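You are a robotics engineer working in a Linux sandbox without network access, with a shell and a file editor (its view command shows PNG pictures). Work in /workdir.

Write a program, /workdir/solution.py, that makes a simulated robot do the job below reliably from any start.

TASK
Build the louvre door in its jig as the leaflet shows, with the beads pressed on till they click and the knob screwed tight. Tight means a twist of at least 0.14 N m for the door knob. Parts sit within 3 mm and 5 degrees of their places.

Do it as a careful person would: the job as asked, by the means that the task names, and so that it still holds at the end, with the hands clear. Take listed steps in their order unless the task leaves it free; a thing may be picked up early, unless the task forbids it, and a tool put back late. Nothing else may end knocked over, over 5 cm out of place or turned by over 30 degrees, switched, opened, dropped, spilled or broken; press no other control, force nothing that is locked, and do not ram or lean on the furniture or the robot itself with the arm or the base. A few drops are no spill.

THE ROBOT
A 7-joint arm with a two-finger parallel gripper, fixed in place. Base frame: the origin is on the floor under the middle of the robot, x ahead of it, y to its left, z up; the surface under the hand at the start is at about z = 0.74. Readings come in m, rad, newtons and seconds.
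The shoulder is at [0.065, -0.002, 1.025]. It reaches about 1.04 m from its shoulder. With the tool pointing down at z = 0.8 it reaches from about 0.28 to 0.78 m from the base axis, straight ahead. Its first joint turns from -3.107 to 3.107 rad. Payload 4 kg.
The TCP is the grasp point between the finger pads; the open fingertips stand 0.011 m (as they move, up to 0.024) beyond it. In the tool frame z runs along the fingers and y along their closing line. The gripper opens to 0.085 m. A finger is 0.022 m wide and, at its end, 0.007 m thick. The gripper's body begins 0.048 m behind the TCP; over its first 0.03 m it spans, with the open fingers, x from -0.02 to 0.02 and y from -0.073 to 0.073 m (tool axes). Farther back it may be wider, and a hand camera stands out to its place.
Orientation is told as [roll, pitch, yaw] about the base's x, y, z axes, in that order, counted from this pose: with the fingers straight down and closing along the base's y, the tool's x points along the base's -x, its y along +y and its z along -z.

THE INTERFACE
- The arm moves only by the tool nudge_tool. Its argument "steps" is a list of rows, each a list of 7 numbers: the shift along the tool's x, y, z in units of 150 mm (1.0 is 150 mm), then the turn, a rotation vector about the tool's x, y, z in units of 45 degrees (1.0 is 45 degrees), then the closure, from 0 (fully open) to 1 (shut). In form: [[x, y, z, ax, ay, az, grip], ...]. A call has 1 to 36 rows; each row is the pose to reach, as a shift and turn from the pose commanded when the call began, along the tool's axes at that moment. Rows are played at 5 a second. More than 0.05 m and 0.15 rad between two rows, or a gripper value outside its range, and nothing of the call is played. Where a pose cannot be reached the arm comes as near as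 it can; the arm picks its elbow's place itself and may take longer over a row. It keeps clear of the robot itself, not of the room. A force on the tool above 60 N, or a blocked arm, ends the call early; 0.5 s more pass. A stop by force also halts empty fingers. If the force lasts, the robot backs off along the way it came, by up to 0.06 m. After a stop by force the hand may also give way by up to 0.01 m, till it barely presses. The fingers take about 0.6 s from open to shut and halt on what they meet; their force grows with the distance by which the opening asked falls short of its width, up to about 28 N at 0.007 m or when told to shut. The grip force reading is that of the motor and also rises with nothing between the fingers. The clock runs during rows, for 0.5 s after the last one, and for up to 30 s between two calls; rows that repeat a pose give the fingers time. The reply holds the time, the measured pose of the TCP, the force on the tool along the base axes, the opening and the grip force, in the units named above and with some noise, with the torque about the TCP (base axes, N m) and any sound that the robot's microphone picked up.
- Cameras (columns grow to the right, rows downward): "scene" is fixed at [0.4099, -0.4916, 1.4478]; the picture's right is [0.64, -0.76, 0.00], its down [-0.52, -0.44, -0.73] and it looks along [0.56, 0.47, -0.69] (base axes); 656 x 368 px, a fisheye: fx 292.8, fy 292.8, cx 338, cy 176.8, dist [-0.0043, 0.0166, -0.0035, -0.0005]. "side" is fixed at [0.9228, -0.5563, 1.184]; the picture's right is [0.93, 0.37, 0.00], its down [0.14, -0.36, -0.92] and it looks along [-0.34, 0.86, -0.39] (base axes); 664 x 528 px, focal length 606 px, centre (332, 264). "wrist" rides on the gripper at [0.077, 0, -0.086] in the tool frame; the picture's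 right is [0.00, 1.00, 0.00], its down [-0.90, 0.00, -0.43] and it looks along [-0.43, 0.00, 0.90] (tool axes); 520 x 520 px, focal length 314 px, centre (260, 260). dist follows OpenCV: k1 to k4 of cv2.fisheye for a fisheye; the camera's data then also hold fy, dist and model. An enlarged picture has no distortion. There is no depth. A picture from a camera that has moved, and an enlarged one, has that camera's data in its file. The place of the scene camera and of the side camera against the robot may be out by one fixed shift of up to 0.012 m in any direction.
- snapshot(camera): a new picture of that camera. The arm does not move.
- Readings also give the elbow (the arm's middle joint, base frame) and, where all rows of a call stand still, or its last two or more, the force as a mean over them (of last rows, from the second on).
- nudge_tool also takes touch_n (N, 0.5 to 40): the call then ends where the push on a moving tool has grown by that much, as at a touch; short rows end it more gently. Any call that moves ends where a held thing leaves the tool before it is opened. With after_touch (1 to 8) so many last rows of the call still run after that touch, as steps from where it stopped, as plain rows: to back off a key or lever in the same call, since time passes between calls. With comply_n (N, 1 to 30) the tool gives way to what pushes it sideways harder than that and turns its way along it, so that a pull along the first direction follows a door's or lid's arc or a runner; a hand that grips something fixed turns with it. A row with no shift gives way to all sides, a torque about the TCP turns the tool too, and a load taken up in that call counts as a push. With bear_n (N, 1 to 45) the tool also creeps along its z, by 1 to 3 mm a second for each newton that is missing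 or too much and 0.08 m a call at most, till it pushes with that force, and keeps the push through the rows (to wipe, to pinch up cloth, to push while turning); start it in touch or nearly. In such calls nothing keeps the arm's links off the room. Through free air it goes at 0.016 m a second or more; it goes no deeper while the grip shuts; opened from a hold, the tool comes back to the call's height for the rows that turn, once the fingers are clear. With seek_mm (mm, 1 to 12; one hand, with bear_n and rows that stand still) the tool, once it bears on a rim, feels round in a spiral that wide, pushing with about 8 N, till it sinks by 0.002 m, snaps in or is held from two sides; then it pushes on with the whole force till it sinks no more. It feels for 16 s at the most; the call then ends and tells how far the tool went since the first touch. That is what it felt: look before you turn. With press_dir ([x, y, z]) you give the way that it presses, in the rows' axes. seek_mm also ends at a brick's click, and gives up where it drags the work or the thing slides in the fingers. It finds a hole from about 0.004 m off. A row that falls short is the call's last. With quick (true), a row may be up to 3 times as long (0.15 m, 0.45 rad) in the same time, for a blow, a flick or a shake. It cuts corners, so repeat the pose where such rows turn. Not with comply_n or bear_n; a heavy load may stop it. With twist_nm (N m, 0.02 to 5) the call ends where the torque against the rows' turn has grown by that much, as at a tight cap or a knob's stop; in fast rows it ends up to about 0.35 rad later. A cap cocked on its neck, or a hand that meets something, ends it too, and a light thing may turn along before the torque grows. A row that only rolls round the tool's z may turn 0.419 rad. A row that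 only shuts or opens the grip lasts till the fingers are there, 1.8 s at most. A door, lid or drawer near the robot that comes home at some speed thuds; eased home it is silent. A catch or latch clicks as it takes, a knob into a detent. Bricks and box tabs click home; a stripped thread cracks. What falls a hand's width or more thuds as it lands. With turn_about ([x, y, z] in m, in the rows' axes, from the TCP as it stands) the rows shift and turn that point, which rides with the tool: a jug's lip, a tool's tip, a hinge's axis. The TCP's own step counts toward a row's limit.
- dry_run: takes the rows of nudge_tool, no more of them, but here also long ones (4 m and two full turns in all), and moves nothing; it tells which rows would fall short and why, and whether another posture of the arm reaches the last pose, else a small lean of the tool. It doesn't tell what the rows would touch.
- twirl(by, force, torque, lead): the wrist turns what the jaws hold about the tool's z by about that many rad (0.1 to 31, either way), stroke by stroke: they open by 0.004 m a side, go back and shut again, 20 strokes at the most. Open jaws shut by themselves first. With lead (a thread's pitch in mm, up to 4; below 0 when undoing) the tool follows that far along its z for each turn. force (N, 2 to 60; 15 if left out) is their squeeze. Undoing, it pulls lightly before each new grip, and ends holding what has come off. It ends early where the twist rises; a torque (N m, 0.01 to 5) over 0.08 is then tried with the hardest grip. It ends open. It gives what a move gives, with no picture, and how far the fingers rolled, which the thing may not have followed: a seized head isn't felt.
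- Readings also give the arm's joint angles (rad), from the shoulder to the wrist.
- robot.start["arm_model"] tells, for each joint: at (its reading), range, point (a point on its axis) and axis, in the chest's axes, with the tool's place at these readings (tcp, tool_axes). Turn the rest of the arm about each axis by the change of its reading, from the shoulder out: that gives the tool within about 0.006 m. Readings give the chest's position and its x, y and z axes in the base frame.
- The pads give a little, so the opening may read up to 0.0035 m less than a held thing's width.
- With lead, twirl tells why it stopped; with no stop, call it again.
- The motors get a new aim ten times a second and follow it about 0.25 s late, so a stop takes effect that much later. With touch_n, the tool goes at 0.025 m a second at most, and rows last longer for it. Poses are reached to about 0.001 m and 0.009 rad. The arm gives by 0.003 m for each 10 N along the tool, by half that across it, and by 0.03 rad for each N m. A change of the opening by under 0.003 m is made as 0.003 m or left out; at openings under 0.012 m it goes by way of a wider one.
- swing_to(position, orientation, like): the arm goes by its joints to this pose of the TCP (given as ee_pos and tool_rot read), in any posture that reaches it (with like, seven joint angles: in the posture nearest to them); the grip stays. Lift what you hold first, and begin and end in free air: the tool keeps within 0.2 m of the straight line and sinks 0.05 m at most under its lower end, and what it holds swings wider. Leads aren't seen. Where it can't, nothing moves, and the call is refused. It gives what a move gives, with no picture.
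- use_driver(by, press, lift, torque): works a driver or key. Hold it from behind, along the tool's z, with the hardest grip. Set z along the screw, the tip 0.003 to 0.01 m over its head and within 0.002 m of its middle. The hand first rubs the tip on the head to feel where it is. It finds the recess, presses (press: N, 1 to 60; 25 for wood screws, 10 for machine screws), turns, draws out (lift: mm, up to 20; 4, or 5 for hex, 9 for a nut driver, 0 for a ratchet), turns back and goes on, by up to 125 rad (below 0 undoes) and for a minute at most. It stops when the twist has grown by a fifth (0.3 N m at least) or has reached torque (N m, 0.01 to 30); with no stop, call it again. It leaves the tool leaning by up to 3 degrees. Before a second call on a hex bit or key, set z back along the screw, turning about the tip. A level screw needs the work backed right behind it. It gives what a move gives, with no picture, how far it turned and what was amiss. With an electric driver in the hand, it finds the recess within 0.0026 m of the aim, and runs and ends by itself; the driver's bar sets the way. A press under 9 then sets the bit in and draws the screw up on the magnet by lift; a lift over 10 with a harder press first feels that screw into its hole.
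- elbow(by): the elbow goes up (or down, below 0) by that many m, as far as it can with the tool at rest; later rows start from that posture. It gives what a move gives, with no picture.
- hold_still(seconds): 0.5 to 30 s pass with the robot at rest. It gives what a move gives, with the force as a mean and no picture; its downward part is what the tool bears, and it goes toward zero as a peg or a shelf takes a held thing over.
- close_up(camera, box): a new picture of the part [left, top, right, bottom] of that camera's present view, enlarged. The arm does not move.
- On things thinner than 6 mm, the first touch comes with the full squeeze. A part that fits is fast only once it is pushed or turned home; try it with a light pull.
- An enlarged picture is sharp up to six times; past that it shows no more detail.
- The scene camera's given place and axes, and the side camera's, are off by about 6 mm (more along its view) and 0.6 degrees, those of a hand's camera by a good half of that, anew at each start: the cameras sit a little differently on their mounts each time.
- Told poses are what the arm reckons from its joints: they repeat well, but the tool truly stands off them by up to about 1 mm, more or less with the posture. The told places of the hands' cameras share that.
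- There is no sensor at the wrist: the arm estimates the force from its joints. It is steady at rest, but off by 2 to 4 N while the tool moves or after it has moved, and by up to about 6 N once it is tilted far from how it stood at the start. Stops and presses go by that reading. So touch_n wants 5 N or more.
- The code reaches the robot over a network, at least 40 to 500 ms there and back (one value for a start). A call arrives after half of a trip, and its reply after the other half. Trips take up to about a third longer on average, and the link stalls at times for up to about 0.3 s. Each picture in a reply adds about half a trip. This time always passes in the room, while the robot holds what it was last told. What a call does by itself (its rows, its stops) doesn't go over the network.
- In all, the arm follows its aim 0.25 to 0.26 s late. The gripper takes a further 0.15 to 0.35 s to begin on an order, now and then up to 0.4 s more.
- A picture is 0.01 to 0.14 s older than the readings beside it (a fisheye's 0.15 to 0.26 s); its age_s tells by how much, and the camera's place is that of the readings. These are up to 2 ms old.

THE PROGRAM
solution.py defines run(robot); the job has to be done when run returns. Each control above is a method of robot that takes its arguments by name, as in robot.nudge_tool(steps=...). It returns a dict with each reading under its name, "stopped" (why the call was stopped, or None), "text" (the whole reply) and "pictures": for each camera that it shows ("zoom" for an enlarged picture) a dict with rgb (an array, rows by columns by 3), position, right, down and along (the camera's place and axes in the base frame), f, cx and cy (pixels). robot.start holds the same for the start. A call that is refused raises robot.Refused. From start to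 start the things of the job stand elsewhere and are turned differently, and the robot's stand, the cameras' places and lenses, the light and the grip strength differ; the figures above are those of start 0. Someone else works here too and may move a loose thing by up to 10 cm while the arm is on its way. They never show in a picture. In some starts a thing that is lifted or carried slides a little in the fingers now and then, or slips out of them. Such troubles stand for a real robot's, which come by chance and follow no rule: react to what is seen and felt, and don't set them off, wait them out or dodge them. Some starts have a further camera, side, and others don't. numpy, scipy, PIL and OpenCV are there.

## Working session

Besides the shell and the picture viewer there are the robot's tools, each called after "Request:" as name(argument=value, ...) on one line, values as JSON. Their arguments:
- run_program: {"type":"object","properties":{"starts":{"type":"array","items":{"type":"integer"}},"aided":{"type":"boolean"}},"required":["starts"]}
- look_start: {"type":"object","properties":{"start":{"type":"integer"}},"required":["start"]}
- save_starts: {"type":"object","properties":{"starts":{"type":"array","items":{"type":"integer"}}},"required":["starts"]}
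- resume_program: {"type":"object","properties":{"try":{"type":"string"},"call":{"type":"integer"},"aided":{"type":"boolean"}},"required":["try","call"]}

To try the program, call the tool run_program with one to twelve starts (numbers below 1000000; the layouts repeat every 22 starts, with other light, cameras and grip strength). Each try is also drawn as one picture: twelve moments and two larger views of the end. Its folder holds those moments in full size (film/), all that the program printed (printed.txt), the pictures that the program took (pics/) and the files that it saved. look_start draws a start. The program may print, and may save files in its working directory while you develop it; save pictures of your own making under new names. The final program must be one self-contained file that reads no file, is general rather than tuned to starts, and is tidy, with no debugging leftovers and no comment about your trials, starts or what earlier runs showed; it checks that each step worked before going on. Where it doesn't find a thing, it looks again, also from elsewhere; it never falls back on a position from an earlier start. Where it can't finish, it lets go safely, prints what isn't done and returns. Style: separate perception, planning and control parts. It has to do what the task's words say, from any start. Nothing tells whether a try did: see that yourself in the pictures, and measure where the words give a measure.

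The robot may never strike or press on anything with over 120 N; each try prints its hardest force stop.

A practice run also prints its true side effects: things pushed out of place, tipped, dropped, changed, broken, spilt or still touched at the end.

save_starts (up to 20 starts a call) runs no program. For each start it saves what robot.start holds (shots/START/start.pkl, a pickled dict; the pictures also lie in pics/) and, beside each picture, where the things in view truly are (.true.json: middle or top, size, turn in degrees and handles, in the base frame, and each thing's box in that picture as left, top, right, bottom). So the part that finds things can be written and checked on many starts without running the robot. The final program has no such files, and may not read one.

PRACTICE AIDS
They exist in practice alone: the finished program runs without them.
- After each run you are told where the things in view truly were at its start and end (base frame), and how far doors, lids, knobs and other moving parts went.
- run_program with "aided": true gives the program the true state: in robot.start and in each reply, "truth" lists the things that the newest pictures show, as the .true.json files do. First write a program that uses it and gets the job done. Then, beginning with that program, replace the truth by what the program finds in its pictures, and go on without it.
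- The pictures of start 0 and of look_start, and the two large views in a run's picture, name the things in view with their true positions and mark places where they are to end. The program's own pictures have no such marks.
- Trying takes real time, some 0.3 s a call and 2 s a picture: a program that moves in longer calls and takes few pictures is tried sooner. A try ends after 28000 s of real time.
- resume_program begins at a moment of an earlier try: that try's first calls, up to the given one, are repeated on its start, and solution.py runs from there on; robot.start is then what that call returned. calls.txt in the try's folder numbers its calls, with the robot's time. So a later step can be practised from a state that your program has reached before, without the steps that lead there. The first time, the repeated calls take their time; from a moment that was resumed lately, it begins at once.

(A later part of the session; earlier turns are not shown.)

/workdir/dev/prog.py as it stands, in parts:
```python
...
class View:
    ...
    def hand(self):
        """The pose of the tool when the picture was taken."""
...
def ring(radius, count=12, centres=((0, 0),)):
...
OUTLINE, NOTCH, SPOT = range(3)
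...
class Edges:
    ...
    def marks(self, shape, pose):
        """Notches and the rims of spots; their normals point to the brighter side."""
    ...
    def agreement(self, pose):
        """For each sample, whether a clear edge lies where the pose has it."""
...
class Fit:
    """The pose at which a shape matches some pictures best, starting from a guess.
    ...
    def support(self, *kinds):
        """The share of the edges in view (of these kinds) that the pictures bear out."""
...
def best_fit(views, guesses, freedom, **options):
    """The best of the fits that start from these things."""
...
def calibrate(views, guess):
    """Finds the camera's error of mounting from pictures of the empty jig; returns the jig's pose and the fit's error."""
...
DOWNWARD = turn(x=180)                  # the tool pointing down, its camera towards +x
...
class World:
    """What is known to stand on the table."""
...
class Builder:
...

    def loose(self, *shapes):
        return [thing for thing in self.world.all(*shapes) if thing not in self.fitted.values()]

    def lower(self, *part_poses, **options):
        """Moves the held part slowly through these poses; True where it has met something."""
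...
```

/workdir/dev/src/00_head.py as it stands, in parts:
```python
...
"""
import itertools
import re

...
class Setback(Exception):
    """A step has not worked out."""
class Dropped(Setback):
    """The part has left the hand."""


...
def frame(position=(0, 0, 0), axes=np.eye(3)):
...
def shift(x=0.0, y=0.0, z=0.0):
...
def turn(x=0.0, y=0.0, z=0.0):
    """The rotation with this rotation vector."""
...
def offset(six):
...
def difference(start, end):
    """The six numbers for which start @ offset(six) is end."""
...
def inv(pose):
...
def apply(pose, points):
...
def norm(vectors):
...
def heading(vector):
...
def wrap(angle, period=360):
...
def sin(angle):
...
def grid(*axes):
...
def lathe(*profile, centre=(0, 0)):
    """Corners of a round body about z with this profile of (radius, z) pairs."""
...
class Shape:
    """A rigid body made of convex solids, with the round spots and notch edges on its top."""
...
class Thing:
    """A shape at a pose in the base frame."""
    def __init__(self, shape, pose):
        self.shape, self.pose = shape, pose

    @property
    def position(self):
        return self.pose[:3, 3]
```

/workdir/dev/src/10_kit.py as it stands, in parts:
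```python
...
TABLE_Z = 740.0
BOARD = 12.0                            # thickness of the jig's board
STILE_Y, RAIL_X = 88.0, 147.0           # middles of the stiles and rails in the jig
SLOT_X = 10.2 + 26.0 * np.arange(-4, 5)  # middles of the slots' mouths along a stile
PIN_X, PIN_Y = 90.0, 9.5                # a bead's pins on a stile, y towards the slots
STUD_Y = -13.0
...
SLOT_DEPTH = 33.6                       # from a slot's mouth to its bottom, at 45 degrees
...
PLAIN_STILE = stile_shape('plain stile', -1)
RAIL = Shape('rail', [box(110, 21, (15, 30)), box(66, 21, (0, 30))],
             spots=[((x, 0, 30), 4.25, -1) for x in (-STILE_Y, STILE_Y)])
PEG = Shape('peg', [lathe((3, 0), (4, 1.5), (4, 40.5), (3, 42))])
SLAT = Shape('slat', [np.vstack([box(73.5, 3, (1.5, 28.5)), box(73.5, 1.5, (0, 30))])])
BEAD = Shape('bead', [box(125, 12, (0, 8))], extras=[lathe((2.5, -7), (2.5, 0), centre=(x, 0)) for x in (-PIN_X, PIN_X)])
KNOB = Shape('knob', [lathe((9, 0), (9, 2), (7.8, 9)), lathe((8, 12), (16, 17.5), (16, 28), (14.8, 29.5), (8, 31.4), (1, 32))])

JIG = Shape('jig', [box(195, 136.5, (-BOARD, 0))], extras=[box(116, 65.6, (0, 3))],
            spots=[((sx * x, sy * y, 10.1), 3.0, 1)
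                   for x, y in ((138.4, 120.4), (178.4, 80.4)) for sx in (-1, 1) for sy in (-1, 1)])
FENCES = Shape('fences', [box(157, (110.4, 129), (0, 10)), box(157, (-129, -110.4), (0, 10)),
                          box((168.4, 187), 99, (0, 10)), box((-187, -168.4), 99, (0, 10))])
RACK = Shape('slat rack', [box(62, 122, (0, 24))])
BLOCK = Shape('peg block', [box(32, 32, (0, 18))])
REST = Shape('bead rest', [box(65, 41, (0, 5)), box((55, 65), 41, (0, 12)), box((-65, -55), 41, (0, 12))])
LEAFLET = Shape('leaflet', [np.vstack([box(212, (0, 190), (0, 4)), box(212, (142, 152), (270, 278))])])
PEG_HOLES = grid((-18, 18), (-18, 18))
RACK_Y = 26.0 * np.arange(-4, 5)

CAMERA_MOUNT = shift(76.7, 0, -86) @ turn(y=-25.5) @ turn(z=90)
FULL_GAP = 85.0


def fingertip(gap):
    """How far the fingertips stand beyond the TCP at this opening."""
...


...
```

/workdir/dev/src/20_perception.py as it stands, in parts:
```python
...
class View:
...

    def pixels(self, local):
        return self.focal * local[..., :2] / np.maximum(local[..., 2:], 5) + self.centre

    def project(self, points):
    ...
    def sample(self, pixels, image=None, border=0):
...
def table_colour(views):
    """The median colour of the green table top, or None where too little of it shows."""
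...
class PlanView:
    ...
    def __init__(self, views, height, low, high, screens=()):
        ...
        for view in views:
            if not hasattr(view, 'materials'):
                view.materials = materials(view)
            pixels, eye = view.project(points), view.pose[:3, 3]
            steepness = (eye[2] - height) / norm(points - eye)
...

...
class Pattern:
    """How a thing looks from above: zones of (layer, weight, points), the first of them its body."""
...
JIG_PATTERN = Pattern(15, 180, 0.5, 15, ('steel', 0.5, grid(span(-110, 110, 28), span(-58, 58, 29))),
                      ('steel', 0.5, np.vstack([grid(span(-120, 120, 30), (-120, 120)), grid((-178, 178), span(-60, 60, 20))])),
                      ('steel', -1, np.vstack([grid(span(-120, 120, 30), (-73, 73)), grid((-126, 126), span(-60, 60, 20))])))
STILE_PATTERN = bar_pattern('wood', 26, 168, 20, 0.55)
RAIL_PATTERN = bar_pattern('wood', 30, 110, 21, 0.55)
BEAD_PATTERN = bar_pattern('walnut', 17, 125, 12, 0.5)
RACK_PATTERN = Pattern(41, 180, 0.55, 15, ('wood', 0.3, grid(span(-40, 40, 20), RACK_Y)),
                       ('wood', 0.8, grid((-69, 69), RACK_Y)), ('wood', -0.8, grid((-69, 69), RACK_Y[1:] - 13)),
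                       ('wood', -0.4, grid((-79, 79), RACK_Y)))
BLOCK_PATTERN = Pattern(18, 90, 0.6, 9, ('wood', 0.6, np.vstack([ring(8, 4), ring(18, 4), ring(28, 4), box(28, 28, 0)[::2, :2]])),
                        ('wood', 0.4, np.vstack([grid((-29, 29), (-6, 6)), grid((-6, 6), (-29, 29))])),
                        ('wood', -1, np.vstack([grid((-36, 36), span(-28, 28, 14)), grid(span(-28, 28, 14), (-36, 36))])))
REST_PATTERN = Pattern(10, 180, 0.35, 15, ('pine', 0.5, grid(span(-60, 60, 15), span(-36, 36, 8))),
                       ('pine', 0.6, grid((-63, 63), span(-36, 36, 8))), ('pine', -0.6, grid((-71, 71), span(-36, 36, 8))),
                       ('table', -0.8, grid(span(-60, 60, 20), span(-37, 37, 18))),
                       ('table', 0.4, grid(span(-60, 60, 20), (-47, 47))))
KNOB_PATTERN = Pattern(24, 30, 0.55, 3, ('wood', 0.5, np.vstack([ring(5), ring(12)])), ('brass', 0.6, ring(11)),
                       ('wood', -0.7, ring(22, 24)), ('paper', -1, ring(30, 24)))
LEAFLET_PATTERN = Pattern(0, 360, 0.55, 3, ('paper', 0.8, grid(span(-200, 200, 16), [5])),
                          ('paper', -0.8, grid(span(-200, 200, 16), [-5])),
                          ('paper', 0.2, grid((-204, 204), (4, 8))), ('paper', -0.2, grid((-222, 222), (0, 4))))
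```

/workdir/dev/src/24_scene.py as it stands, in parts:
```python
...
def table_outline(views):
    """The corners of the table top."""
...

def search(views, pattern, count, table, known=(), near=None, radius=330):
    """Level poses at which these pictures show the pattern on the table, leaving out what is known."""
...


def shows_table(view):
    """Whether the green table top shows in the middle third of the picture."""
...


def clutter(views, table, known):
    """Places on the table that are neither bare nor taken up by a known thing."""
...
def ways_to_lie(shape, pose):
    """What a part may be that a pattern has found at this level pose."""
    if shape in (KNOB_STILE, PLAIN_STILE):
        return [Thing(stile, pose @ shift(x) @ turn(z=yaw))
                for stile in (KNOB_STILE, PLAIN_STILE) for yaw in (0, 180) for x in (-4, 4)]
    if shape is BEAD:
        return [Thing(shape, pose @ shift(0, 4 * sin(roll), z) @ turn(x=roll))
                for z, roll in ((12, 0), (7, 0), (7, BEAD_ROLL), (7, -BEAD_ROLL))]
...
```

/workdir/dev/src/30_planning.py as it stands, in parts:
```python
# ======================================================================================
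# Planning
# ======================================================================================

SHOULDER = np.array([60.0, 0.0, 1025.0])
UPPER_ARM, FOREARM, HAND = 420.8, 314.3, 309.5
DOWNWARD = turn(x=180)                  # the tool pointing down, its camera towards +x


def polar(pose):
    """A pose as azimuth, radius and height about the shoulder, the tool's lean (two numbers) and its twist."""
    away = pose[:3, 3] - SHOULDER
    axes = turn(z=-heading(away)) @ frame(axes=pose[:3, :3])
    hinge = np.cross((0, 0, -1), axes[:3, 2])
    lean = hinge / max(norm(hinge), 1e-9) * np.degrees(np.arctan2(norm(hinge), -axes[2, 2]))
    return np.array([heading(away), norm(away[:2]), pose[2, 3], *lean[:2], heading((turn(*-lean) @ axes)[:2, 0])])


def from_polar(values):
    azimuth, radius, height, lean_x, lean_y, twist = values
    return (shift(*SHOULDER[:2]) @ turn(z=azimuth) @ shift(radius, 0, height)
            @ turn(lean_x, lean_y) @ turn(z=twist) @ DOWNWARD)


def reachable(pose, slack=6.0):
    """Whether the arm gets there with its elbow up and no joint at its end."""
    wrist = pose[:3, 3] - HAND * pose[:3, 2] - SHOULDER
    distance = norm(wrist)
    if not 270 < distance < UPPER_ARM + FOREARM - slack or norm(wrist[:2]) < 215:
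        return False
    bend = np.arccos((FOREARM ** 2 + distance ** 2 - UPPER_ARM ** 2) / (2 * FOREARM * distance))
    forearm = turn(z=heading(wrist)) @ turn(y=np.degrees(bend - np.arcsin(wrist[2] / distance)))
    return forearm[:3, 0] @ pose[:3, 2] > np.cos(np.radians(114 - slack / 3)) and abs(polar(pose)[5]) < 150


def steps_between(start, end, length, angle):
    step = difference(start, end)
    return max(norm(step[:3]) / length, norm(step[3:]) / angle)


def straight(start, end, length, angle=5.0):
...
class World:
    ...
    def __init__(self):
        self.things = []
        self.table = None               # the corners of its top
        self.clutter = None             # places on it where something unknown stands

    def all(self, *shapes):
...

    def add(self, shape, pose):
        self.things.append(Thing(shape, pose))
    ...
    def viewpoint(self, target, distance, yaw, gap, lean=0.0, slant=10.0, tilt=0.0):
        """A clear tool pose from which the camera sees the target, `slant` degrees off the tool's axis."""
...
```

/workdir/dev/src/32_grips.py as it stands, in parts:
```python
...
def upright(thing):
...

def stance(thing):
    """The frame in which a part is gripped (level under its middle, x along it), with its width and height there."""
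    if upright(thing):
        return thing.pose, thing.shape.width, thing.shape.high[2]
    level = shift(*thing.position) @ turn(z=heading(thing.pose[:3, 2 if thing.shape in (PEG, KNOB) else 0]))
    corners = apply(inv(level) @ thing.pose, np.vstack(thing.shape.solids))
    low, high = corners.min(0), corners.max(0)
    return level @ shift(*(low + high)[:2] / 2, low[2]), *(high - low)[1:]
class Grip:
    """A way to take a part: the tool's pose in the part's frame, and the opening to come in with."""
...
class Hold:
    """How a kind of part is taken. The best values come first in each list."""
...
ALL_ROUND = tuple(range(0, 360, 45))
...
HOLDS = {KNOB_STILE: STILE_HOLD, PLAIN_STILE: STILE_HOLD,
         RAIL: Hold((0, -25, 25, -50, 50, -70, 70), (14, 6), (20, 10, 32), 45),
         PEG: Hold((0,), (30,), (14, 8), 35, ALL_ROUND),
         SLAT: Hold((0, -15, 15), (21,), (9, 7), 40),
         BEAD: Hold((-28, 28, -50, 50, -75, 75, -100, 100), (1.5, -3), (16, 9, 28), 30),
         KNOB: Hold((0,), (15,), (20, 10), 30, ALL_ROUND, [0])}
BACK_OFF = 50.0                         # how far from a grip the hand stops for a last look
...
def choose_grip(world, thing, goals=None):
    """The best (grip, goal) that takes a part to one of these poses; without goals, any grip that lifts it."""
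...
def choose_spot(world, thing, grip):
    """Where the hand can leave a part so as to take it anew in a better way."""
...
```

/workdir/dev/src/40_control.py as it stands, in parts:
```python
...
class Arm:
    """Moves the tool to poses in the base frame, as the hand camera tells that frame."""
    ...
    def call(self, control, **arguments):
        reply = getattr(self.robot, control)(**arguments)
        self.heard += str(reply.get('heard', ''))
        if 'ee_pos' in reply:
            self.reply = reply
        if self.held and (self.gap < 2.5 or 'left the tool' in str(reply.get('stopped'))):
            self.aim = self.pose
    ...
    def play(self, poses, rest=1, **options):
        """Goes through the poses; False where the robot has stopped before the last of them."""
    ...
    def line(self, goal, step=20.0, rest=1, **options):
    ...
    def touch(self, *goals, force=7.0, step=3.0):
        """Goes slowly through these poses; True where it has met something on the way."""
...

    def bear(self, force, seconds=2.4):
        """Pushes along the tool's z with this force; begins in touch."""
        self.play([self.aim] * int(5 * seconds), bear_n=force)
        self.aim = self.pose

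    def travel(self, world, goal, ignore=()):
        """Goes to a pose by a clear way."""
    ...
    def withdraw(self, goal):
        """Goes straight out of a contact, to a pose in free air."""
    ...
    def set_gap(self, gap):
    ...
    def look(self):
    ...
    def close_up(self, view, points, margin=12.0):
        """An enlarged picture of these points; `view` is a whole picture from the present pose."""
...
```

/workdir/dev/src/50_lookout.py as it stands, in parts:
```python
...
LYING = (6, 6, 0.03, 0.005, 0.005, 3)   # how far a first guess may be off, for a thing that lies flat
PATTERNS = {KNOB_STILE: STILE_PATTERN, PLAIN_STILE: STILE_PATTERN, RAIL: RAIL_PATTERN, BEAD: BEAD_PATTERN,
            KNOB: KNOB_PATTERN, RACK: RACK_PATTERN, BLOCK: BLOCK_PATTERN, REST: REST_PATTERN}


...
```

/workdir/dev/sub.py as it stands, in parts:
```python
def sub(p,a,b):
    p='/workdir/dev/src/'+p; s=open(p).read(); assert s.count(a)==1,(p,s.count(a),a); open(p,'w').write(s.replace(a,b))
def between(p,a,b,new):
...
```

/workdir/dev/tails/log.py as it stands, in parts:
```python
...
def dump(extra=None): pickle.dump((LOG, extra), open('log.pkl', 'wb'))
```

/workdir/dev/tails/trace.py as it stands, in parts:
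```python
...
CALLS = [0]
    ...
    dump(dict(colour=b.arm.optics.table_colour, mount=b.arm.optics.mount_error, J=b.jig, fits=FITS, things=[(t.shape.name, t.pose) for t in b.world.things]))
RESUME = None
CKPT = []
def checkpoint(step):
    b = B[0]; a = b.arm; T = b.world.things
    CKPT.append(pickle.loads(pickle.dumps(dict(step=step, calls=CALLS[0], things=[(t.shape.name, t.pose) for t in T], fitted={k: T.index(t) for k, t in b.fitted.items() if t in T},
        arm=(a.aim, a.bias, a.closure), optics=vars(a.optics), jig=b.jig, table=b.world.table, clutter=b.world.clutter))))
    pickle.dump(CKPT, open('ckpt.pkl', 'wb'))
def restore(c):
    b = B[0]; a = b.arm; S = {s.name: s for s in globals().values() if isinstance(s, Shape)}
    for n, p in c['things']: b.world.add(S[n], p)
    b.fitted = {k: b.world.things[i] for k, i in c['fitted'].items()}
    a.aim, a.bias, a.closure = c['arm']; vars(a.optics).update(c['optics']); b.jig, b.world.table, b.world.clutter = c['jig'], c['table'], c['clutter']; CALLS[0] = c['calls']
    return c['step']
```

```bash
cd /workdir && cp -r dev/src tmp/src_022 && python3 - <<'E'
import sys; sys.path.insert(0,'dev')
from sub import *
sub('10_kit.py',"lathe((8, 12), (16, 17.5), (16, 28), (14.8, 29.5), (8, 31.4), (1, 32))","lathe((8, 10.5), (16, 15.5), (16, 25.5), (14.8, 27), (8, 30.8), (1, 32))")
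sub('10_kit.py','''RACK_Y = 26.0 * np.arange(-4, 5)
''','''RACK_Y = 26.0 * np.arange(-4, 5)
STILES = (KNOB_STILE, PLAIN_STILE)
CONTENTS = {RACK: (SLAT, [shift(0, y, 15) for y in RACK_Y]), BLOCK: (PEG, [shift(x, y, 6) for x, y in PEG_HOLES])}
''')
sub('00_head.py','''        self.shape, self.pose = shape, pose

''','''        self.shape, self.pose = shape, pose
        self.astray = False             # it is no longer known how it lies
        self.tries = 0                  # how often it has been chosen

''')
sub('20_perception.py','''KNOB_PATTERN = Pattern(24, 30, 0.55, 3,''','''KNOB_PATTERN = Pattern(24, 30, 0.33, 3,''')
open('dev/src/20_perception.py','a').write('''PATTERNS = {KNOB_STILE: STILE_PATTERN, PLAIN_STILE: STILE_PATTERN, RAIL: RAIL_PATTERN, BEAD: BEAD_PATTERN,
            KNOB: KNOB_PATTERN, RACK: RACK_PATTERN, BLOCK: BLOCK_PATTERN, REST: REST_PATTERN}
''')
sub('20_perception.py','''            if not hasattr(view, 'materials'):
                view.materials = materials(view)
''','')
sub('20_perception.py','''    def pixels(self, local):''','''    @functools.cached_property
    def materials(self):
        return materials(self)

    def pixels(self, local):''')
sub('00_head.py','import itertools\n','import functools\nimport itertools\n')
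sub('24_scene.py','''def shows_table(view):''','''def has_gone(view, thing):
    """Whether the picture shows bare table where this part was lying."""
    pattern = PATTERNS[thing.shape]
    points = apply(thing.pose, np.pad(pattern.zones[0][2], ((0, 0), (0, 1))))
    points[:, 2] = TABLE_Z + pattern.height
    pixels = view.project(points)[None]
    return np.mean(view.sample(pixels, view.materials[..., 0].copy()) * (view.sample(pixels, view.hidden, 1) == 0)) > 0.12


def shows_table(view):''')
sub('24_scene.py','''    if shape in (KNOB_STILE, PLAIN_STILE):
        return [Thing(stile, pose @ shift(x) @ turn(z=yaw))
                for stile in (KNOB_STILE, PLAIN_STILE) for yaw in (0, 180) for x in (-4, 4)]''','''    if shape in STILES:
        return [Thing(stile, pose @ shift(x) @ turn(z=yaw)) for stile in STILES for yaw in (0, 180) for x in (-4, 4)]''')
sub('30_planning.py','''        self.things = []
''','''        self.things = []
        self.fitted = {}                # those that are in the door, by their places
''')
sub('30_planning.py','''    def add(self, shape, pose):''','''    def loose(self, *shapes):
        return [thing for thing in self.all(*shapes) if thing not in self.fitted.values()]

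    def add(self, shape, pose):''')
sub('40_control.py','''        reply = getattr(self.robot, control)(**arguments)
''','''        try:
            reply = getattr(self.robot, control)(**arguments)
        except self.robot.Refused as refusal:
            raise Setback(f'the robot has refused: {refusal}') from refusal
''')
sub('40_control.py','''    def bear(self, force, seconds=2.4):
        """Pushes along the tool's z with this force; begins in touch."""
        self.play([self.aim] * int(5 * seconds), bear_n=force)
        self.aim = self.pose
''','''    def bear(self, force, seconds=2.4, **options):
        """Pushes straight down with this force; begins in touch."""
        self.play([self.aim] * int(5 * seconds), bear_n=force, press_dir=[float(-v) for v in self.aim[2, :3]], **options)
        self.aim = self.pose
''')
open('dev/src/50_lookout.py','w').write('''# ======================================================================================
# The job: looking
# ======================================================================================

LYING = (6, 6, 0.03, 0.005, 0.005, 3)   # how far a first guess may be off, for a thing that lies flat
KIT = (((RACK,), 1), (STILES, 2), ((RAIL,), 2), ((BEAD,), 2), ((BLOCK,), 1), ((REST,), 1), ((KNOB,), 1))


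class Lookout:
    """Moves the camera about and keeps the world up to date."""

    def __init__(self, arm, world):
        self.arm, self.world = arm, world
        self.surveys = 0

    def look_from(self, pose):
        self.arm.travel(self.world, pose)
        return self.arm.look()

    def look_at(self, target, distance, yaw=None, **options):
        yaw = heading(target - SHOULDER) if yaw is None else yaw
        return self.look_from(self.world.viewpoint(target, distance, yaw, self.arm.gap, **options))

    def survey(self):
        """Pictures of the whole table, from an inner and an outer ring about the robot; other ones each time."""
        first, views, azimuths = np.clip(polar(self.arm.aim)[0], -70, 70) + 13 * (self.surveys % 3), [], []
        self.surveys += 1
        for way in (np.arange(first, 125, 30), np.arange(first - 30, -125, -30)):
            for azimuth in way:
                views.append(self.look_from(from_polar([azimuth, 410, 1150, 0, -10, 0])))
                if shows_table(views[-1]):
                    azimuths.append(azimuth)
                elif azimuths:
                    break
        for azimuth in sorted(azimuths):
            views.append(self.look_from(from_polar([azimuth, 600, 1130, 0, -33, 0])))
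        return views

    def find_the_kit(self):
        """Finds the table and what stands on it; returns the jig's pose."""
        world, views = self.world, self.survey()
        self.arm.optics.table_colour = table_colour(views)
        if self.arm.optics.table_colour is None:
            raise Setback('the table is not in view')
        world.table = table_outline(views)
        world.things = [Thing(LEAFLET, pose) for pose in search(views, LEAFLET_PATTERN, 1, world.table)]
        found = search(views, JIG_PATTERN, 1, world.table, world.things)
        if not found:
            raise Setback('the jig is not in view')
        facing_away = found[0][:3, 1] @ (found[0][:3, 3] - SHOULDER) > 0
        jig = self.gauge(found[0] @ shift(z=BOARD) @ turn(z=0 if facing_away else 180))
        world.add(JIG, jig)
        world.add(FENCES, jig)
        if not self.take_stock(views):
            self.take_stock(self.survey())
        return jig

    def gauge(self, jig):
        """Calibrates the camera on the empty jig; returns the jig's exact pose."""
        yaw = heading(jig[:3, 1])
        views = [self.look_at(apply(jig, (x, y, 10)), distance, yaw + more, lean=lean, slant=slant)
                 for x, y, distance, more, lean, slant in ((0, 70, 330, 0, 22, 10), (-158, 100, 160, 90, 0, 10),
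                                                           (0, 0, 330, 90, 0, 20), (0, 0, 400, 0, 0, 8),
                                                           (158, -100, 150, 0, 0, 10), (0, 0, 330, -90, 0, 20))]
        jig, error = calibrate(views, jig)
        if error > 0.6:
            self.arm.optics.mount_error = np.eye(4)
            raise Setback('the jig cannot be made out')
        return jig

    def take_stock(self, views):
        """Adds what a survey shows of the things that are still missing; True if none is missing then."""
        world = self.world
        for (shape, *alike), count in KIT:
            for pose in self.matches(views, shape, count - len(world.all(shape, *alike)), world.things):
                holder = world.add(shape, pose)
                part, places = CONTENTS.get(shape, (None, ()))
                for place in places:
                    world.add(part, holder.pose @ place)
        world.clutter = clutter(views, world.table, world.things)
        return all(len(world.all(*shapes)) == count for shapes, count in KIT)

    def matches(self, views, shape, count, known, near=None):
        """Rough poses of things of this shape. The knob's pattern is weak, so its outline has to bear it out."""
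        poses = search(views, PATTERNS[shape], 4 * count if shape is KNOB else count, self.world.table, known, near)
        if shape is KNOB:
            fits = [best_fit(sorted(views, key=lambda view: norm(view.project(pose[:3, 3]) - view.centre))[:2],
                             ways_to_lie(KNOB, pose), LYING) for pose in poses]
            return [fit.pose for fit in sorted(fits, key=Fit.support, reverse=True)[:count] if fit.support() > 0.5]
        return [pose @ shift(z=12 if shape is BEAD else 0) for pose in poses]

    def nearest_match(self, view, thing, unsure):
        """The rough pose at which a picture shows the thing, leaving out all but the `unsure` things."""
        known = [other for other in self.world.things if other not in unsure]
        poses = self.matches([view], thing.shape, 2, known, thing.position)
        return min(poses, key=lambda pose: norm(pose[:3, 3] - thing.position), default=None)

    def locate(self, thing):
        """Looks at a loose part or the peg block from near by; corrects its pose and those of moved neighbours."""
        world, near = self.world, 2.4 * max(thing.shape.high[0], 80)
        for distance, aside in ((near, 0), (400, 0), (near, 60), (400, -60)):
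            view = self.look_at(thing.position, distance, heading(thing.position - SHOULDER) + aside, slant=12)
            moved = [other for other in world.loose(*STILES, RAIL, BEAD, KNOB) if other is not thing and has_gone(view, other)]
            pose = self.nearest_match(view, thing, [thing, *moved, *(world.loose(PEG) if thing.shape is BLOCK else ())])
            if pose is not None and self.make_out(view, thing, pose):
                while moved:
                    pose = self.nearest_match(view, moved[-1], moved)
                    neighbour = moved.pop()
                    neighbour.pose = neighbour.pose if pose is None else pose
                return
        raise Setback(f'the {thing.shape.name} is not to be seen')

    def make_out(self, view, thing, pose):
        """Gives the thing the exact pose near this rough one; False where the pictures do not bear it out."""
        views, freedom = [view], LYING
        if thing.shape is BEAD:
            outward = heading(pose[:3, 3] - SHOULDER)
            across = outward + wrap(heading(pose[:3, 0]) + 90 - outward, 180)
            views = [self.look_at(pose[:3, 3], 240, across, slant=slant, tilt=tilt) for slant, tilt in ((22, 0), (-4, -18))]
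            freedom = (4, 4, 0.02, 0.05, 0.01, 2)
        guesses = [guess for guess in ways_to_lie(thing.shape, pose) if guess.shape.name not in self.world.fitted]
        fit = best_fit(views, guesses, freedom, screens=self.world.all(LEAFLET))
        if fit.support() < 0.55 or fit.shape.spots and fit.support(NOTCH, SPOT) < 0.6:
            return False
        thing.shape, thing.pose, thing.astray = fit.shape, fit.pose, False
        return True

    def locate_pegs(self):
        """Takes a close look at the peg block, and sets the pegs in its holes."""
        block = self.world.all(BLOCK)[0]
        self.locate(block)
        for peg, place in zip(self.world.all(PEG), CONTENTS[BLOCK][1]):
            peg.pose = block.pose @ place
''')
sub('24_scene.py',"pose @ shift(0, 4 * sin(roll), z) @ turn(x=roll))","pose @ shift(0, 4 * sin(roll), z - 12) @ turn(x=roll))")
sub('24_scene.py',"near=None, radius=330","near=None, radius=300")
E
```

```text
(no output)
```

```bash
cd /workdir && python3 - <<'E'
import sys; sys.path.insert(0,'dev')
from sub import *
sub('00_head.py','''    """The part has left the hand."""
''','''    """The part has left the hand, at about this position."""

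    def __init__(self, name, position):
        super().__init__(f'the {name} has slipped out of the fingers')
        self.position = position
''')
sub('40_control.py','''            self.aim = self.pose
            raise Dropped(f'the {self.held.shape.name} has slipped out of the fingers')
''','''            lost, self.held, self.aim = self.held, None, self.pose
            raise Dropped(lost.shape.name, apply(self.pose, lost.position))
''')
open('dev/src/52_handler.py','w').write('''# ======================================================================================
# The job: taking, carrying and leaving parts
# ======================================================================================

IN_HAND = (3, 0.3, 2, 0.4, 3, 0.3)      # how far a part may sit off its planned place in the hand
GAUGED = (3, 0.3, 0.05, 0.1, 0.01, 0.3)  # the same once its height and pitch have been felt
SLIDES = [shift(z=-down) @ turn(y=pitch) for down in (0, 5, 10) for pitch in (0, -5, 5, -10, 10)]


class Handler:
    """Takes parts up, brings them somewhere and lets go of them."""

    def __init__(self, arm, world, lookout):
        self.arm, self.world, self.lookout = arm, world, lookout
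        self.taken = None               # the part last taken, at the pose where it lay

    @property
    def part_pose(self):
        return self.arm.pose @ self.arm.held.pose

    def tool_for(self, part_pose):
        return part_pose @ inv(self.arm.held.pose)

    def fetch(self, thing, goals):
        """Takes a part so that it can be set at one of these poses, and returns that one."""
        for _ in range(4):
            grip, goal = choose_grip(self.world, thing, goals) if ready(thing) else (None, None)
            if grip:
                self.take(thing, grip)
                return goal
            grip, _ = choose_grip(self.world, thing)
            if not grip or thing.shape in (SLAT, PEG):
                break
            spot = choose_spot(self.world, thing, grip)
            self.take(thing, grip)
            self.leave(spot)
            self.lookout.locate(thing)
        raise Setback(f'no way to take the {thing.shape.name}')

    def last_look(self, thing):
        """Checks from just over a part that it still lies as it did, and corrects its pose."""
        views, freedom, above = [self.arm.look()], (3, 3, 0.2, 0.05, 0.05, 1.5), -np.inf
        if thing.shape in (PEG, KNOB):
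            views.append(self.arm.close_up(views[0], apply(thing.pose, np.vstack(thing.shape.solids))))
            freedom = (2, 2, 0.05, 0.05, 0.05, 0.001)
        if thing.shape is PEG:
            freedom, above = (1, 1, 0.05, 1.5, 1.5, 0.001), 15
        for x, y in ((0, 0), *ring(4, 4)):
            fit = Fit(views, thing.shape, thing.pose @ shift(x, y), freedom, 3, self.world.all(LEAFLET), above=above)
            if fit.support() > 0.6:
                thing.pose = fit.pose
                return
        raise Setback(f'the {thing.shape.name} is no longer where it was')

    def take(self, thing, grip):
        arm, shape = self.arm, thing.shape
        arm.set_gap(grip.opening)
        arm.travel(self.world, thing.pose @ grip.pose @ shift(z=-BACK_OFF))
        thing.astray = True
        self.last_look(thing)
        tool = thing.pose @ grip.pose
        if arm.touch(tool @ shift(z=20 - BACK_OFF), tool, force=9, step=5) or difference(tool, arm.pose)[2] < -2.5:
            arm.withdraw(tool @ shift(z=-BACK_OFF))
            raise Setback(f'something is in the way at the {shape.name}')
        arm.set_gap(0)
        if not -3 < arm.gap - grip.width < 6:
            arm.set_gap(grip.opening)
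            arm.withdraw(tool @ shift(z=-BACK_OFF))
            raise Setback(f'the fingers have missed the {shape.name}')
        self.world.things.remove(thing)
        self.taken, thing.astray = thing, False
        arm.held = Thing(shape, grip.grasp)
        arm.line(shift(z=HOLDS[shape].lift) @ arm.aim, 8)

    def lose(self, position):
        """Notes that the part has fallen from this position."""
        self.taken.pose, self.taken.astray = frame((*position[:2], TABLE_Z), self.taken.pose[:3, :3]), True
        self.world.things.append(self.taken)

    def hover(self, part_pose, *marks, freedom=IN_HAND):
        """Brings the part to a pose and checks its place in the hand; returns pictures, with close-ups of the marks."""
        arm = self.arm
        arm.travel(self.world, self.tool_for(part_pose))
        views = [arm.look()]
        views += [arm.close_up(views[0], points) for points in marks]
        pivot = inv(arm.held.pose)[:3, 3] - (0, 0, 12)
        best = None
        for slide in SLIDES if freedom is IN_HAND else SLIDES[:1]:
            guess = views[0].hand @ arm.held.pose @ shift(*pivot) @ slide @ shift(*-pivot)
            fit = Fit(views, arm.held.shape, guess, freedom, reach=3, pivot=pivot)
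            best = fit if best is None or fit.support() > best.support() + 0.03 else best
            if best.support() > 0.8:
                break
        if best.support() < 0.5:
            raise Setback(f'the {arm.held.shape.name} does not sit as it should in the fingers')
        arm.held.pose = inv(views[0].hand) @ best.pose
        return views

    def stand_on(self, pose):
        """Stands the part on a level surface for a moment, which levels it in the fingers and tells its height there."""
        arm = self.arm
        arm.travel(self.world, self.tool_for(shift(z=18) @ pose))
        touched = arm.touch(self.tool_for(shift(z=-12) @ pose), force=8)
        step = difference(pose, self.part_pose)
        if touched:
            arm.held.pose = inv(arm.pose) @ pose @ offset(step * (1, 1, 0, 1, 0, 1))
        arm.line(shift(z=15) @ arm.aim)
        if not touched:
            raise Setback(f'the {arm.held.shape.name} does not sit as it should in the fingers')

    def let_go(self, play=12, rise=BACK_OFF):
        """Opens the hand and draws it back; the part counts as astray until it has been checked."""
        arm, thing = self.arm, self.taken
        thing.pose, thing.astray, arm.held = self.part_pose, True, None
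        self.world.things.append(thing)
        arm.set_gap(arm.gap + play)
        arm.withdraw(arm.aim @ shift(z=-rise))
        return thing

    def leave(self, spot):
        """Sets the part down."""
        self.arm.travel(self.world, self.tool_for(shift(z=25) @ spot))
        self.arm.touch(self.tool_for(shift(z=-35) @ spot), force=6)
        self.let_go(min(18, self.arm.gap))

    def press(self, point, force, over=25):
        """Presses on a point with the shut fingertips, coming from `over` it; returns how far above it they end."""
        arm = self.arm
        tool = shift(*point) @ turn(z=heading(arm.aim[:3, 1]) + 90) @ DOWNWARD @ shift(z=-fingertip(0))
        arm.set_gap(0)
        arm.line(shift(z=over) @ tool)
        if arm.touch(shift(z=-12) @ tool) and force:
            arm.bear(force)
        height = arm.pose[2, 3] - tool[2, 3]
        arm.withdraw(shift(z=over) @ tool)
        return height
''')
sub('32_grips.py','''def stance(thing):''','''def ready(thing):
    """Whether a part lies so that it can be taken for good; a bead that stands on its pins tips too easily."""
    return upright(thing) and (thing.shape is not BEAD or thing.position[2] > TABLE_Z + 9.5)


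def stance(thing):''')
open('dev/src/54_builder.py','w').write('''# ======================================================================================
# The job: the leaflet's steps
# ======================================================================================

ATTEMPTS = 7


def both_ways(pose):
    return [pose, pose @ turn(z=180)]


def all_round(pose):
    return [pose @ turn(z=yaw) for yaw in ALL_ROUND]


class Builder:
    """Builds the door step by step."""

    def __init__(self, robot):
        self.arm, self.world = Arm(robot), World()
        self.lookout = Lookout(self.arm, self.world)
        self.handler = Handler(self.arm, self.world, self.lookout)
        self.jig = None
        self.goal = None                # where the part in the hand is to go

    def steps(self):
        """The job as (name, method, arguments)."""
        return [('finding the kit', self.begin), ('first stile', self.stile), ('second stile', self.stile),
                ('left rail', self.rail, -1), ('right rail', self.rail, 1),
                *[(f'peg {k + 1}', self.peg, *corner) for k, corner in enumerate(itertools.product((-1, 1), (-1, 1)))],
                *[(f'slat {k + 1}', self.slat, k) for k in range(len(SLOT_X))],
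                ('far bead', self.bead, PLAIN_STILE), ('near bead', self.bead, KNOB_STILE), ('knob', self.knob)]

    def build(self):
        steps = self.steps()
        while steps and self.attempt(*steps[0]):
            steps.pop(0)
        self.attempt('clearing off', self.clear_off)
        print('Not done: ' + ', '.join(name for name, *_ in steps) if steps else 'The door is built.')

    def attempt(self, name, step, *arguments):
        """Tries a step until it has worked. A part that will not go in is put back and taken anew."""
        for count in range(ATTEMPTS):
            try:
                if self.arm.held and (self.goal is None or count % 3 == 0):
                    self.handler.leave(self.handler.taken.pose)
                step(*arguments)
                return True
            except Setback as setback:
                print(f'{name}: {setback}')
                if isinstance(setback, Dropped):
                    self.handler.lose(setback.position)
        return False

    def begin(self):
        self.jig = self.lookout.find_the_kit()

    def clear_off(self):
        if self.arm.held:
            self.arm.touch(shift(z=-150) @ self.arm.aim)
            self.handler.let_go()
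        self.arm.set_gap(FULL_GAP / 2)
        if self.jig is not None:
            self.lookout.look_at(self.jig[:3, 3], 300)

    # ---- what the steps share --------------------------------------------------------

    def fetch(self, shapes, goals):
        """Takes a part of these shapes, unless one is in the hand; returns the pose among goals(part) that it goes to."""
        if not self.arm.held:
            self.goal = None
            if not self.world.loose(*shapes):
                self.lookout.take_stock(self.lookout.survey())
            if not self.world.loose(*shapes):
                raise Setback(f'no {shapes[0].name} is to be found')
            thing = min(self.world.loose(*shapes), key=lambda thing: (
                thing.tries - 1.5 * thing.astray, norm(thing.position - (SHOULDER + self.jig[:3, 3]) / 2)))
            thing.tries += 1
            if thing.astray or thing.shape not in (SLAT, PEG):
                self.lookout.locate(thing)
            self.goal = self.handler.fetch(thing, goals(thing))
        return self.goal.copy()

    def lower(self, *part_poses, **options):
        """Moves the held part slowly through these poses; True where it has met something."""
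        return self.arm.touch(*map(self.handler.tool_for, part_poses), **options)

    def end_first(self, entry, half, dip):
        """Lets a bar into a gap that it only just fits: one end goes in and up to its wall, then the other."""
        tilt = turn(y=np.degrees(dip / half))
        return self.lower(entry @ shift(-1.5, 0, 7) @ tilt, entry @ shift(-1.5) @ tilt,
                          entry @ shift(1.3) @ tilt, entry @ shift(1.3, 0, -dip), force=14, step=1.5)

    def height_over(self, goal):
        return difference(goal, self.handler.part_pose)[2]

    def settle(self, goal, within):
        """Sees to it that the held part is down to within so much of its goal, feeling round for it if need be."""
        for options in ({}, {'seek_mm': 4}):
            if self.height_over(goal) > within:
                self.arm.bear(12, **options)
        if self.height_over(goal) > within:
            self.back_out(goal)

    def back_out(self, goal):
        self.arm.withdraw(shift(*30 * goal[:3, 2]) @ self.arm.aim)
        raise Setback(f'the {self.arm.held.shape.name} does not go in')

    def confirm(self, thing, goal):
        """Checks by a picture that a part which has been let go lies at its goal."""
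        fit = Fit([self.arm.look()], thing.shape, goal, (1, 1, 0.3, 0.1, 0.1, 0.3), reach=2.5)
        if fit.support() < 0.6 or (abs(difference(goal, fit.pose)) > (2.5, 1.7, 2, 2, 1, 1)).any():
            raise Setback(f'the {thing.shape.name} does not lie as it should')

    def accept(self, place, thing, pose):
        self.world.fitted[place], thing.pose, thing.astray = thing, pose, False

    def sight(self, views, thing):
        """Corrects the pose of a stile or rail in the door by these pictures."""
        screens = [*self.world.all(PEG, BEAD), Thing(self.arm.held.shape, self.handler.part_pose)]
        fit = Fit(views, thing.shape, thing.pose, (1, 1, 0.02, 0.003, 0.003, 0.3), reach=2.5, screens=screens)
        if fit.support() > 0.5:
            thing.pose = fit.pose

    # ---- the steps -------------------------------------------------------------------

    def stile(self):
        goal = self.fetch(STILES, lambda thing: [self.jig @ shift(y=-STILE_Y * slot_side(thing.shape))])
        self.handler.hover(goal @ shift(z=22))
        outward = -slot_side(self.arm.held.shape)
        self.lower(goal @ shift(z=16), goal @ shift(z=5), goal @ shift(0, outward, 4.5), goal @ shift(0, outward, -7), force=12)
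        self.settle(goal, 1.8)
        thing = self.handler.let_go()
        self.confirm(thing, goal)
        self.accept(thing.shape.name, thing, goal)

    def rail(self, side):
        goal = self.fetch([RAIL], lambda _: both_ways(self.jig @ shift(side * RAIL_X) @ turn(z=90)))
        self.handler.hover(goal @ shift(z=38))
        outward = shift(*self.jig[:3, 0] * side * 1.2)
        self.end_first(outward @ goal @ shift(z=15), 66, 3.2)
        self.lower(outward @ goal @ shift(z=9), goal @ shift(z=5), goal @ shift(z=-8), force=14)
        self.settle(goal, 1.8)
        thing = self.handler.let_go()
        self.confirm(thing, goal)
        self.accept(('rail', side), thing, goal)

    def peg(self, x, y):
        if not any(peg.tries for peg in self.world.all(PEG)):
            self.lookout.locate_pegs()
        rail, corner = self.world.fitted['rail', x], self.jig @ shift(x * RAIL_X, y * STILE_Y)
        goal = self.fetch([PEG], lambda _: all_round(corner @ shift(z=3)))
        self.sight(self.handler.hover(goal @ shift(z=41), apply(corner, [(0, 0, 30), (0, 0, 55)])), rail)
        goal[:3, 3] = min(apply(rail.pose, grid((-STILE_Y, STILE_Y), [0], [0])), key=lambda hole: norm(hole - corner[:3, 3]))
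        self.lower(goal @ shift(z=38), goal @ shift(z=3), force=12, step=2)
        self.settle(goal, 25)
        out = max(self.height_over(goal), 3)
        thing = self.handler.let_go(rise=out + 20)
        if not any(abs(self.handler.press(apply(goal, (0, 0, 42)), force, out + 15)) < 2 for force in (25, 45)):
            raise Setback('the peg does not go home')
        self.accept(('peg', x, y), thing, goal)

    def slat(self, index):
        slot = self.jig @ shift(SLOT_X[index], 0, 30) @ turn(y=45) @ turn(z=90)
        depth = 19.5 if index < len(SLOT_X) - 1 else 8      # the rail keeps the hand from going deep into the last one
        mouth = self.fetch([SLAT], lambda _: both_ways(slot @ shift(z=-depth))) @ shift(z=depth)
        self.handler.stand_on(self.jig @ shift(RAIL_X, 0, 30) @ turn(z=heading((inv(self.jig) @ mouth)[:3, 0])))
        self.handler.hover(mouth @ shift(-16 * np.sign(inv(self.arm.held.pose)[0, 0]), 0, 22), freedom=GAUGED)
        self.end_first(mouth @ shift(z=0.5), 73.5, 5)
        self.lower(mouth @ shift(z=-depth), force=10)
        if self.height_over(mouth) > -6:
            self.back_out(mouth)
        thing, goal = self.handler.let_go(6), mouth @ shift(z=-SLOT_DEPTH)
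        self.confirm(thing, goal)
        if self.push_slat(goal) > 2.5:
            raise Setback('the slat does not go home')
        self.accept(('slat', index), thing, goal)

    def push_slat(self, goal):
        """Pushes a slat down its slots with the shut fingers; returns by how much it still stands out."""
        arm, top = self.arm, goal @ shift(z=30)
        axes = turn(*-25 * self.jig[:3, 1]) @ frame(axes=arm.aim[:3, :3])
        far, near, home = (shift(*apply(top, (0, 0, back)) + (0, 0, 1)) @ axes @ shift(z=-fingertip(0)) for back in (45, 28, 0.5))
        arm.set_gap(0)
        arm.line(far)
        arm.touch(near, home, force=10, step=5)
        short = (arm.pose[:3, 3] - home[:3, 3]) @ top[:3, 2]
        arm.withdraw(far)
        return short

    def bead(self, shape):
        stile, side = self.world.fitted[shape.name], slot_side(shape)
        seat = inv(stile.pose) @ self.fetch([BEAD], lambda _: both_ways(stile.pose @ shift(0, side * PIN_Y, 30)))
        self.sight(self.handler.hover(stile.pose @ shift(0, -24 * side, 32) @ seat), stile)
        goal, self.arm.heard = stile.pose @ seat, ''
        self.arm.line(self.handler.tool_for(goal @ shift(z=30)))
        self.lower(goal @ shift(z=12), goal @ shift(z=-8), force=10, step=1.5)
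        self.settle(goal, 4)
        thing = self.handler.let_go()
        self.confirm(thing, goal)
        for x, force in ((0, 30), (0, 45), (-PIN_X, 45), (PIN_X, 45)):
            if 'snap' not in self.arm.heard:
                self.handler.press(apply(goal, (x, 0, 8)), force)
        if 'snap' not in self.arm.heard:
            raise Setback('the bead has not clicked')
        self.accept(('bead', side), thing, goal)

    def knob(self):
        arm, stud = self.arm, self.world.fitted[KNOB_STILE.name].pose @ shift(0, STUD_Y, 30)
        goal = self.fetch([KNOB], lambda _: all_round(stud @ shift(z=6)))  @ shift(z=-6)
        self.handler.hover(goal @ shift(z=35), apply(goal, [(0, 0, 0), (0, 0, 60)]))
        self.lower(goal @ shift(z=20), goal @ shift(z=-5), force=7, step=2)
        self.settle(goal, 9.5)
        tight = any('torque asked' in str(arm.twirl(31)['stopped']) for _ in range(5))
        thing = self.handler.let_go(25)
        if abs(self.handler.press(apply(goal, (0, 0, 32)), 0)) > 1.5 or not tight:
            raise Setback('the knob is not screwed down')
        self.accept('knob', thing, goal)


def run(robot):
    Builder(robot).build()
''')
sub('54_builder.py',"shift(z=6)))  @","shift(z=6))) @")
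sub('40_control.py','''    def travel(self''','''    def twirl(self, angle):
        """Turns a thing on a thread of a millimetre's pitch, up to a twist safely over the 0.14 N m that count as tight."""
        reply = self.call('twirl', by=angle, force=25, torque=0.2, lead=float(np.sign(angle)))
        self.aim = self.pose
        return reply

    def travel(self''')
sub('10_kit.py','''RAIL = Shape(''','''STILES = (KNOB_STILE, PLAIN_STILE)
RAIL = Shape(''')
sub('10_kit.py','''RACK_Y = 26.0 * np.arange(-4, 5)
STILES = (KNOB_STILE, PLAIN_STILE)
''','''RACK_Y = 26.0 * np.arange(-4, 5)
''')
sub('10_kit.py','''def fingertip(gap):''','''def slot_side(stile):
    return 1 if stile is KNOB_STILE else -1


def fingertip(gap):''')
sub('32_grips.py',"BEAD: Hold((-28, 28, -50, 50, -75, 75, -100, 100), (1.5, -3), (16, 9, 28), 30)","BEAD: Hold((-28, 28, -50, 50, -75, 75, -100, 100), (1.5, 3), (16, 9, 28), 30)")
sub('32_grips.py','''    if upright(thing):
        return thing.pose, thing.shape.width, thing.shape.high[2]
    level = shift(*thing.position) @ turn(z=heading(thing.pose[:3, 2 if thing.shape in (PEG, KNOB) else 0]))
    corners = apply(inv(level) @ thing.pose, np.vstack(thing.shape.solids))
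''','''    if ready(thing):
        return thing.pose, thing.shape.width, thing.shape.high[2]
    level = shift(*thing.position) @ turn(z=heading(thing.pose[:3, 2 if thing.shape in (PEG, KNOB) else 0]))
    corners = apply(inv(level) @ thing.pose, np.vstack(thing.shape.pieces))
''')
open('dev/tails/t1.py','w').write('''RESUME = None
CKPT = []
def checkpoint(step):
    b = B[0]; a = b.arm; T = b.world.things
    CKPT.append(pickle.loads(pickle.dumps(dict(step=step, calls=CALLS[0], things=[(t.shape.name, t.pose) for t in T], marks=[(t.astray, t.tries) for t in T], fitted={k: T.index(t) for k, t in b.world.fitted.items() if t in T},
        arm=(a.aim, a.bias, a.closure, a.accounts), optics=vars(a.optics), jig=b.jig, table=b.world.table, clutter=b.world.clutter))))
    pickle.dump(CKPT, open('ckpt.pkl', 'wb'))
def restore(c):
    b = B[0]; a = b.arm; S = {s.name: s for s in globals().values() if isinstance(s, Shape)}
    for (n, p), m in zip(c['things'], c['marks']): t = b.world.add(S[n], p); t.astray, t.tries = m
    b.world.fitted = {k: b.world.things[i] for k, i in c['fitted'].items()}
    a.aim, a.bias, a.closure, a.accounts = c['arm']; vars(a.optics).update(c['optics']); b.jig, b.world.table, b.world.clutter = c['jig'], c['table'], c['clutter']; CALLS[0] = c['calls']
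_print = print
def print(*a): tr('!! ' + ' '.join(map(str, a))); _print(*a)
_wrap(Handler, 'press', lambda s, r, *a, **k: tr(f'  press height {r:.2f}'))
_wrap(Builder, 'push_slat', lambda s, r, *a, **k: tr(f'  push short {r:.2f}'))
_ginit = Grip.__init__
def _grip_init(s, a, w, *args): _ginit(s, a, w, *args); s.args = args
Grip.__init__ = _grip_init
_take = Handler.take
def _taken(s, thing, grip): tr(f'  take {thing.shape.name} at {rel(thing.pose).round(0)} {grip.args} w={grip.width:.1f}'); return _take(s, thing, grip)
Handler.take = _taken
_steps = Builder.steps; _attempt = Builder.attempt
STEP = [-1]; LAST = 99
def _att(s, name, *a):
    names = [n for n, *_ in _steps(s)] + ['clearing off']; STEP[0] = k = names.index(name) - 1
    if k >= 0 and not s.arm.held: checkpoint(k)
    tr(f'== {k} {name}')
    return _attempt(s, name, *a)
Builder.attempt = _att
Builder.steps = lambda s: _steps(s)[RESUME['step'] + 1 if RESUME else 0:LAST + 2]
def run(robot):
    b = B[0] = Builder(Counting(robot))
    try:
        if RESUME: restore(RESUME)
        b.build()
    except Exception as e:
        import traceback; tr(traceback.format_exc()); print('END', repr(e))
    save()
''')
E
python3 dev/build.py log trace t1; cat > tmp/q10.py <<'E'
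import sys; sys.path.insert(0,'dev'); sys.path.insert(0,'tmp')
from viz import *
import glob
for d in sorted(glob.glob('runs/022*')):
    d=d[5:]; V,X=loadlog(d); J=X['J']; S=V[:min(f[1][0] for f in X['fits'])]
    w=World(); w.table=table_outline(S); w.things=[Thing(LEAFLET,p) for p in search(S,LEAFLET_PATTERN,1,w.table)]; w.add(JIG,J); w.add(FENCES,J)
    t=time.time(); ok=Lookout(None,w).take_stock(S); old=[difference(J,p)[:2].round() for n,p in pickle.load(open(f'runs/{d}/ckpt.pkl','rb'))[0]['things'] if n=='knob']
    print(d,ok,[difference(J,t.pose)[:2].round() for t in w.all(KNOB)],old,round(time.time()-t))
E
python3 tmp/q10.py
```

```text
built 1716 lines
022_start10 True [array([-61., 177.])] [array([-62., 178.])] 10
022_start11 True [array([204., -40.])] [] 9
022_start12 True [array([ 18., 159.])] [array([ 16., 161.])] 8
022_start13 True [array([303., 321.])] [array([306., 323.])] 8
022_start14 True [array([189., 216.])] [array([187., 218.])] 6
022_start2 True [array([ 80., 150.])] [array([ 79., 153.])] 8
022_start3 False [] [array([-174.,  173.])] 4
022_start4 True [array([-39., 208.])] [array([-42., 209.])] 6
022_start5 True [array([-149.,  182.])] [array([-151.,  184.])] 5
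022_start6 True [array([240., 200.])] [array([238., 201.])] 6
022_start8 True [array([-172.,  193.])] [array([-174.,  192.])] 6
022_start9 True [array([-105.,  159.])] [array([-106.,  160.])] 8
```

```bash
cd /workdir && cat > tmp/q11.py <<'E'
import sys; sys.path.insert(0,'dev'); sys.path.insert(0,'tmp')
from viz import *
from q3 import world_at
import glob
for d in sorted(glob.glob('runs/022*')):
    d=d[5:]; V,X=loadlog(d); J=X['J']; S=V[:min(f[1][0] for f in X['fits'])]
    w,c=world_at(d,0); known=[t for t in w.things if t.shape is not KNOB]
    out=[]
    for pose in search(S,KNOB_PATTERN,4,w.table,known):
        f=best_fit(S and [v for v in S if (abs(v.project(pose[:3,3])-v.centre)<245).all()],ways_to_lie(KNOB,pose),LYING,screens=w.all(LEAFLET))
        out.append((difference(J,f.pose)[:2].round().tolist(),round(f.support(),2),[round(float(e.agreement(f.pose)@e.weights/(e.weights.sum()+3)),2) for e in f.edges]))
    print(d,out)
E
python3 tmp/q11.py
```

```text
022_start10 [([-61.0, 177.0], 0.59, [0.22, 0.43, 0.57, 0.57, 0.63, 0.5])]
022_start11 [([204.0, -40.0], 0.72, [0.54, 0.61, 0.56, 0.0, 0.79, 0.0])]
022_start12 [([18.0, 159.0], 0.55, [0.48, 0.5])]
022_start13 [([303.0, 321.0], 0.78, [0.7, 0.72])]
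022_start14 [([190.0, 217.0], 0.81, [0.6, 0.45, 0.78, 0.7, 0.78, 0.66])]
022_start2 [([81.0, 151.0], 0.79, [0.79, 0.68, 0.52, 0.7])]
022_start3 [([-173.0, 172.0], 0.65, [0.36, 0.67, 0.7, 0.0, 0.48, 0.0])]
022_start4 [([-40.0, 208.0], 0.82, [0.5, 0.74, 0.79, 0.66, 0.76, 0.75])]
022_start5 [([-149.0, 182.0], 0.62, [0.5, 0.6, 0.54, 0.0])]
022_start6 [([240.0, 200.0], 0.73, [0.72, 0.59])]
022_start8 [([-173.0, 193.0], 0.66, [0.7, 0.47])]
022_start9 [([-105.0, 159.0], 0.76, [0.57, 0.63, 0.78, 0.63])]
```

```bash
cd /workdir && python3 - <<'E'
import sys; sys.path.insert(0,'dev')
from sub import *
between('50_lookout.py','    def matches(self','    def nearest_match','''    def matches(self, views, shape, count, known, near=None):
        """Rough poses of things of this shape; a bead is taken to be as high as on its rest."""
        poses = search(views, PATTERNS[shape], count, self.world.table, known, near)
        return [pose @ shift(z=12 if shape is BEAD else 0) for pose in poses]

''')
sub('50_lookout.py','''        guesses = [guess for''','''        if thing.shape is KNOB:
            views = [self.arm.close_up(view, pose[:3, 3], margin=50)]
        guesses = [guess for''')
sub('50_lookout.py','''                return
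        raise Setback(f'the {thing.shape.name} is not to be seen')
''','''                return
        world.things.remove(thing)
        raise Setback(f'the {thing.shape.name} is not to be seen')
''')
sub('50_lookout.py','''        world, near = self.world, 2.4 * max(thing.shape.high[0], 80)
''','''        world, near = self.world, 2.4 * max(thing.shape.high[0], 80)
        if thing.shape in (SLAT, PEG):
            for tilt, slant in ((0, 22), (-18, -4)):
                self.look_at(thing.position, 300, slant=slant, tilt=tilt)
            raise RuntimeError('stray')
''')
sub('20_perception.py',"KNOB_PATTERN = Pattern(24, 30, 0.33, 3,","KNOB_PATTERN = Pattern(24, 30, 0.36, 3,")
E
python3 dev/build.py log trace t1
```

```text
built 1719 lines
```

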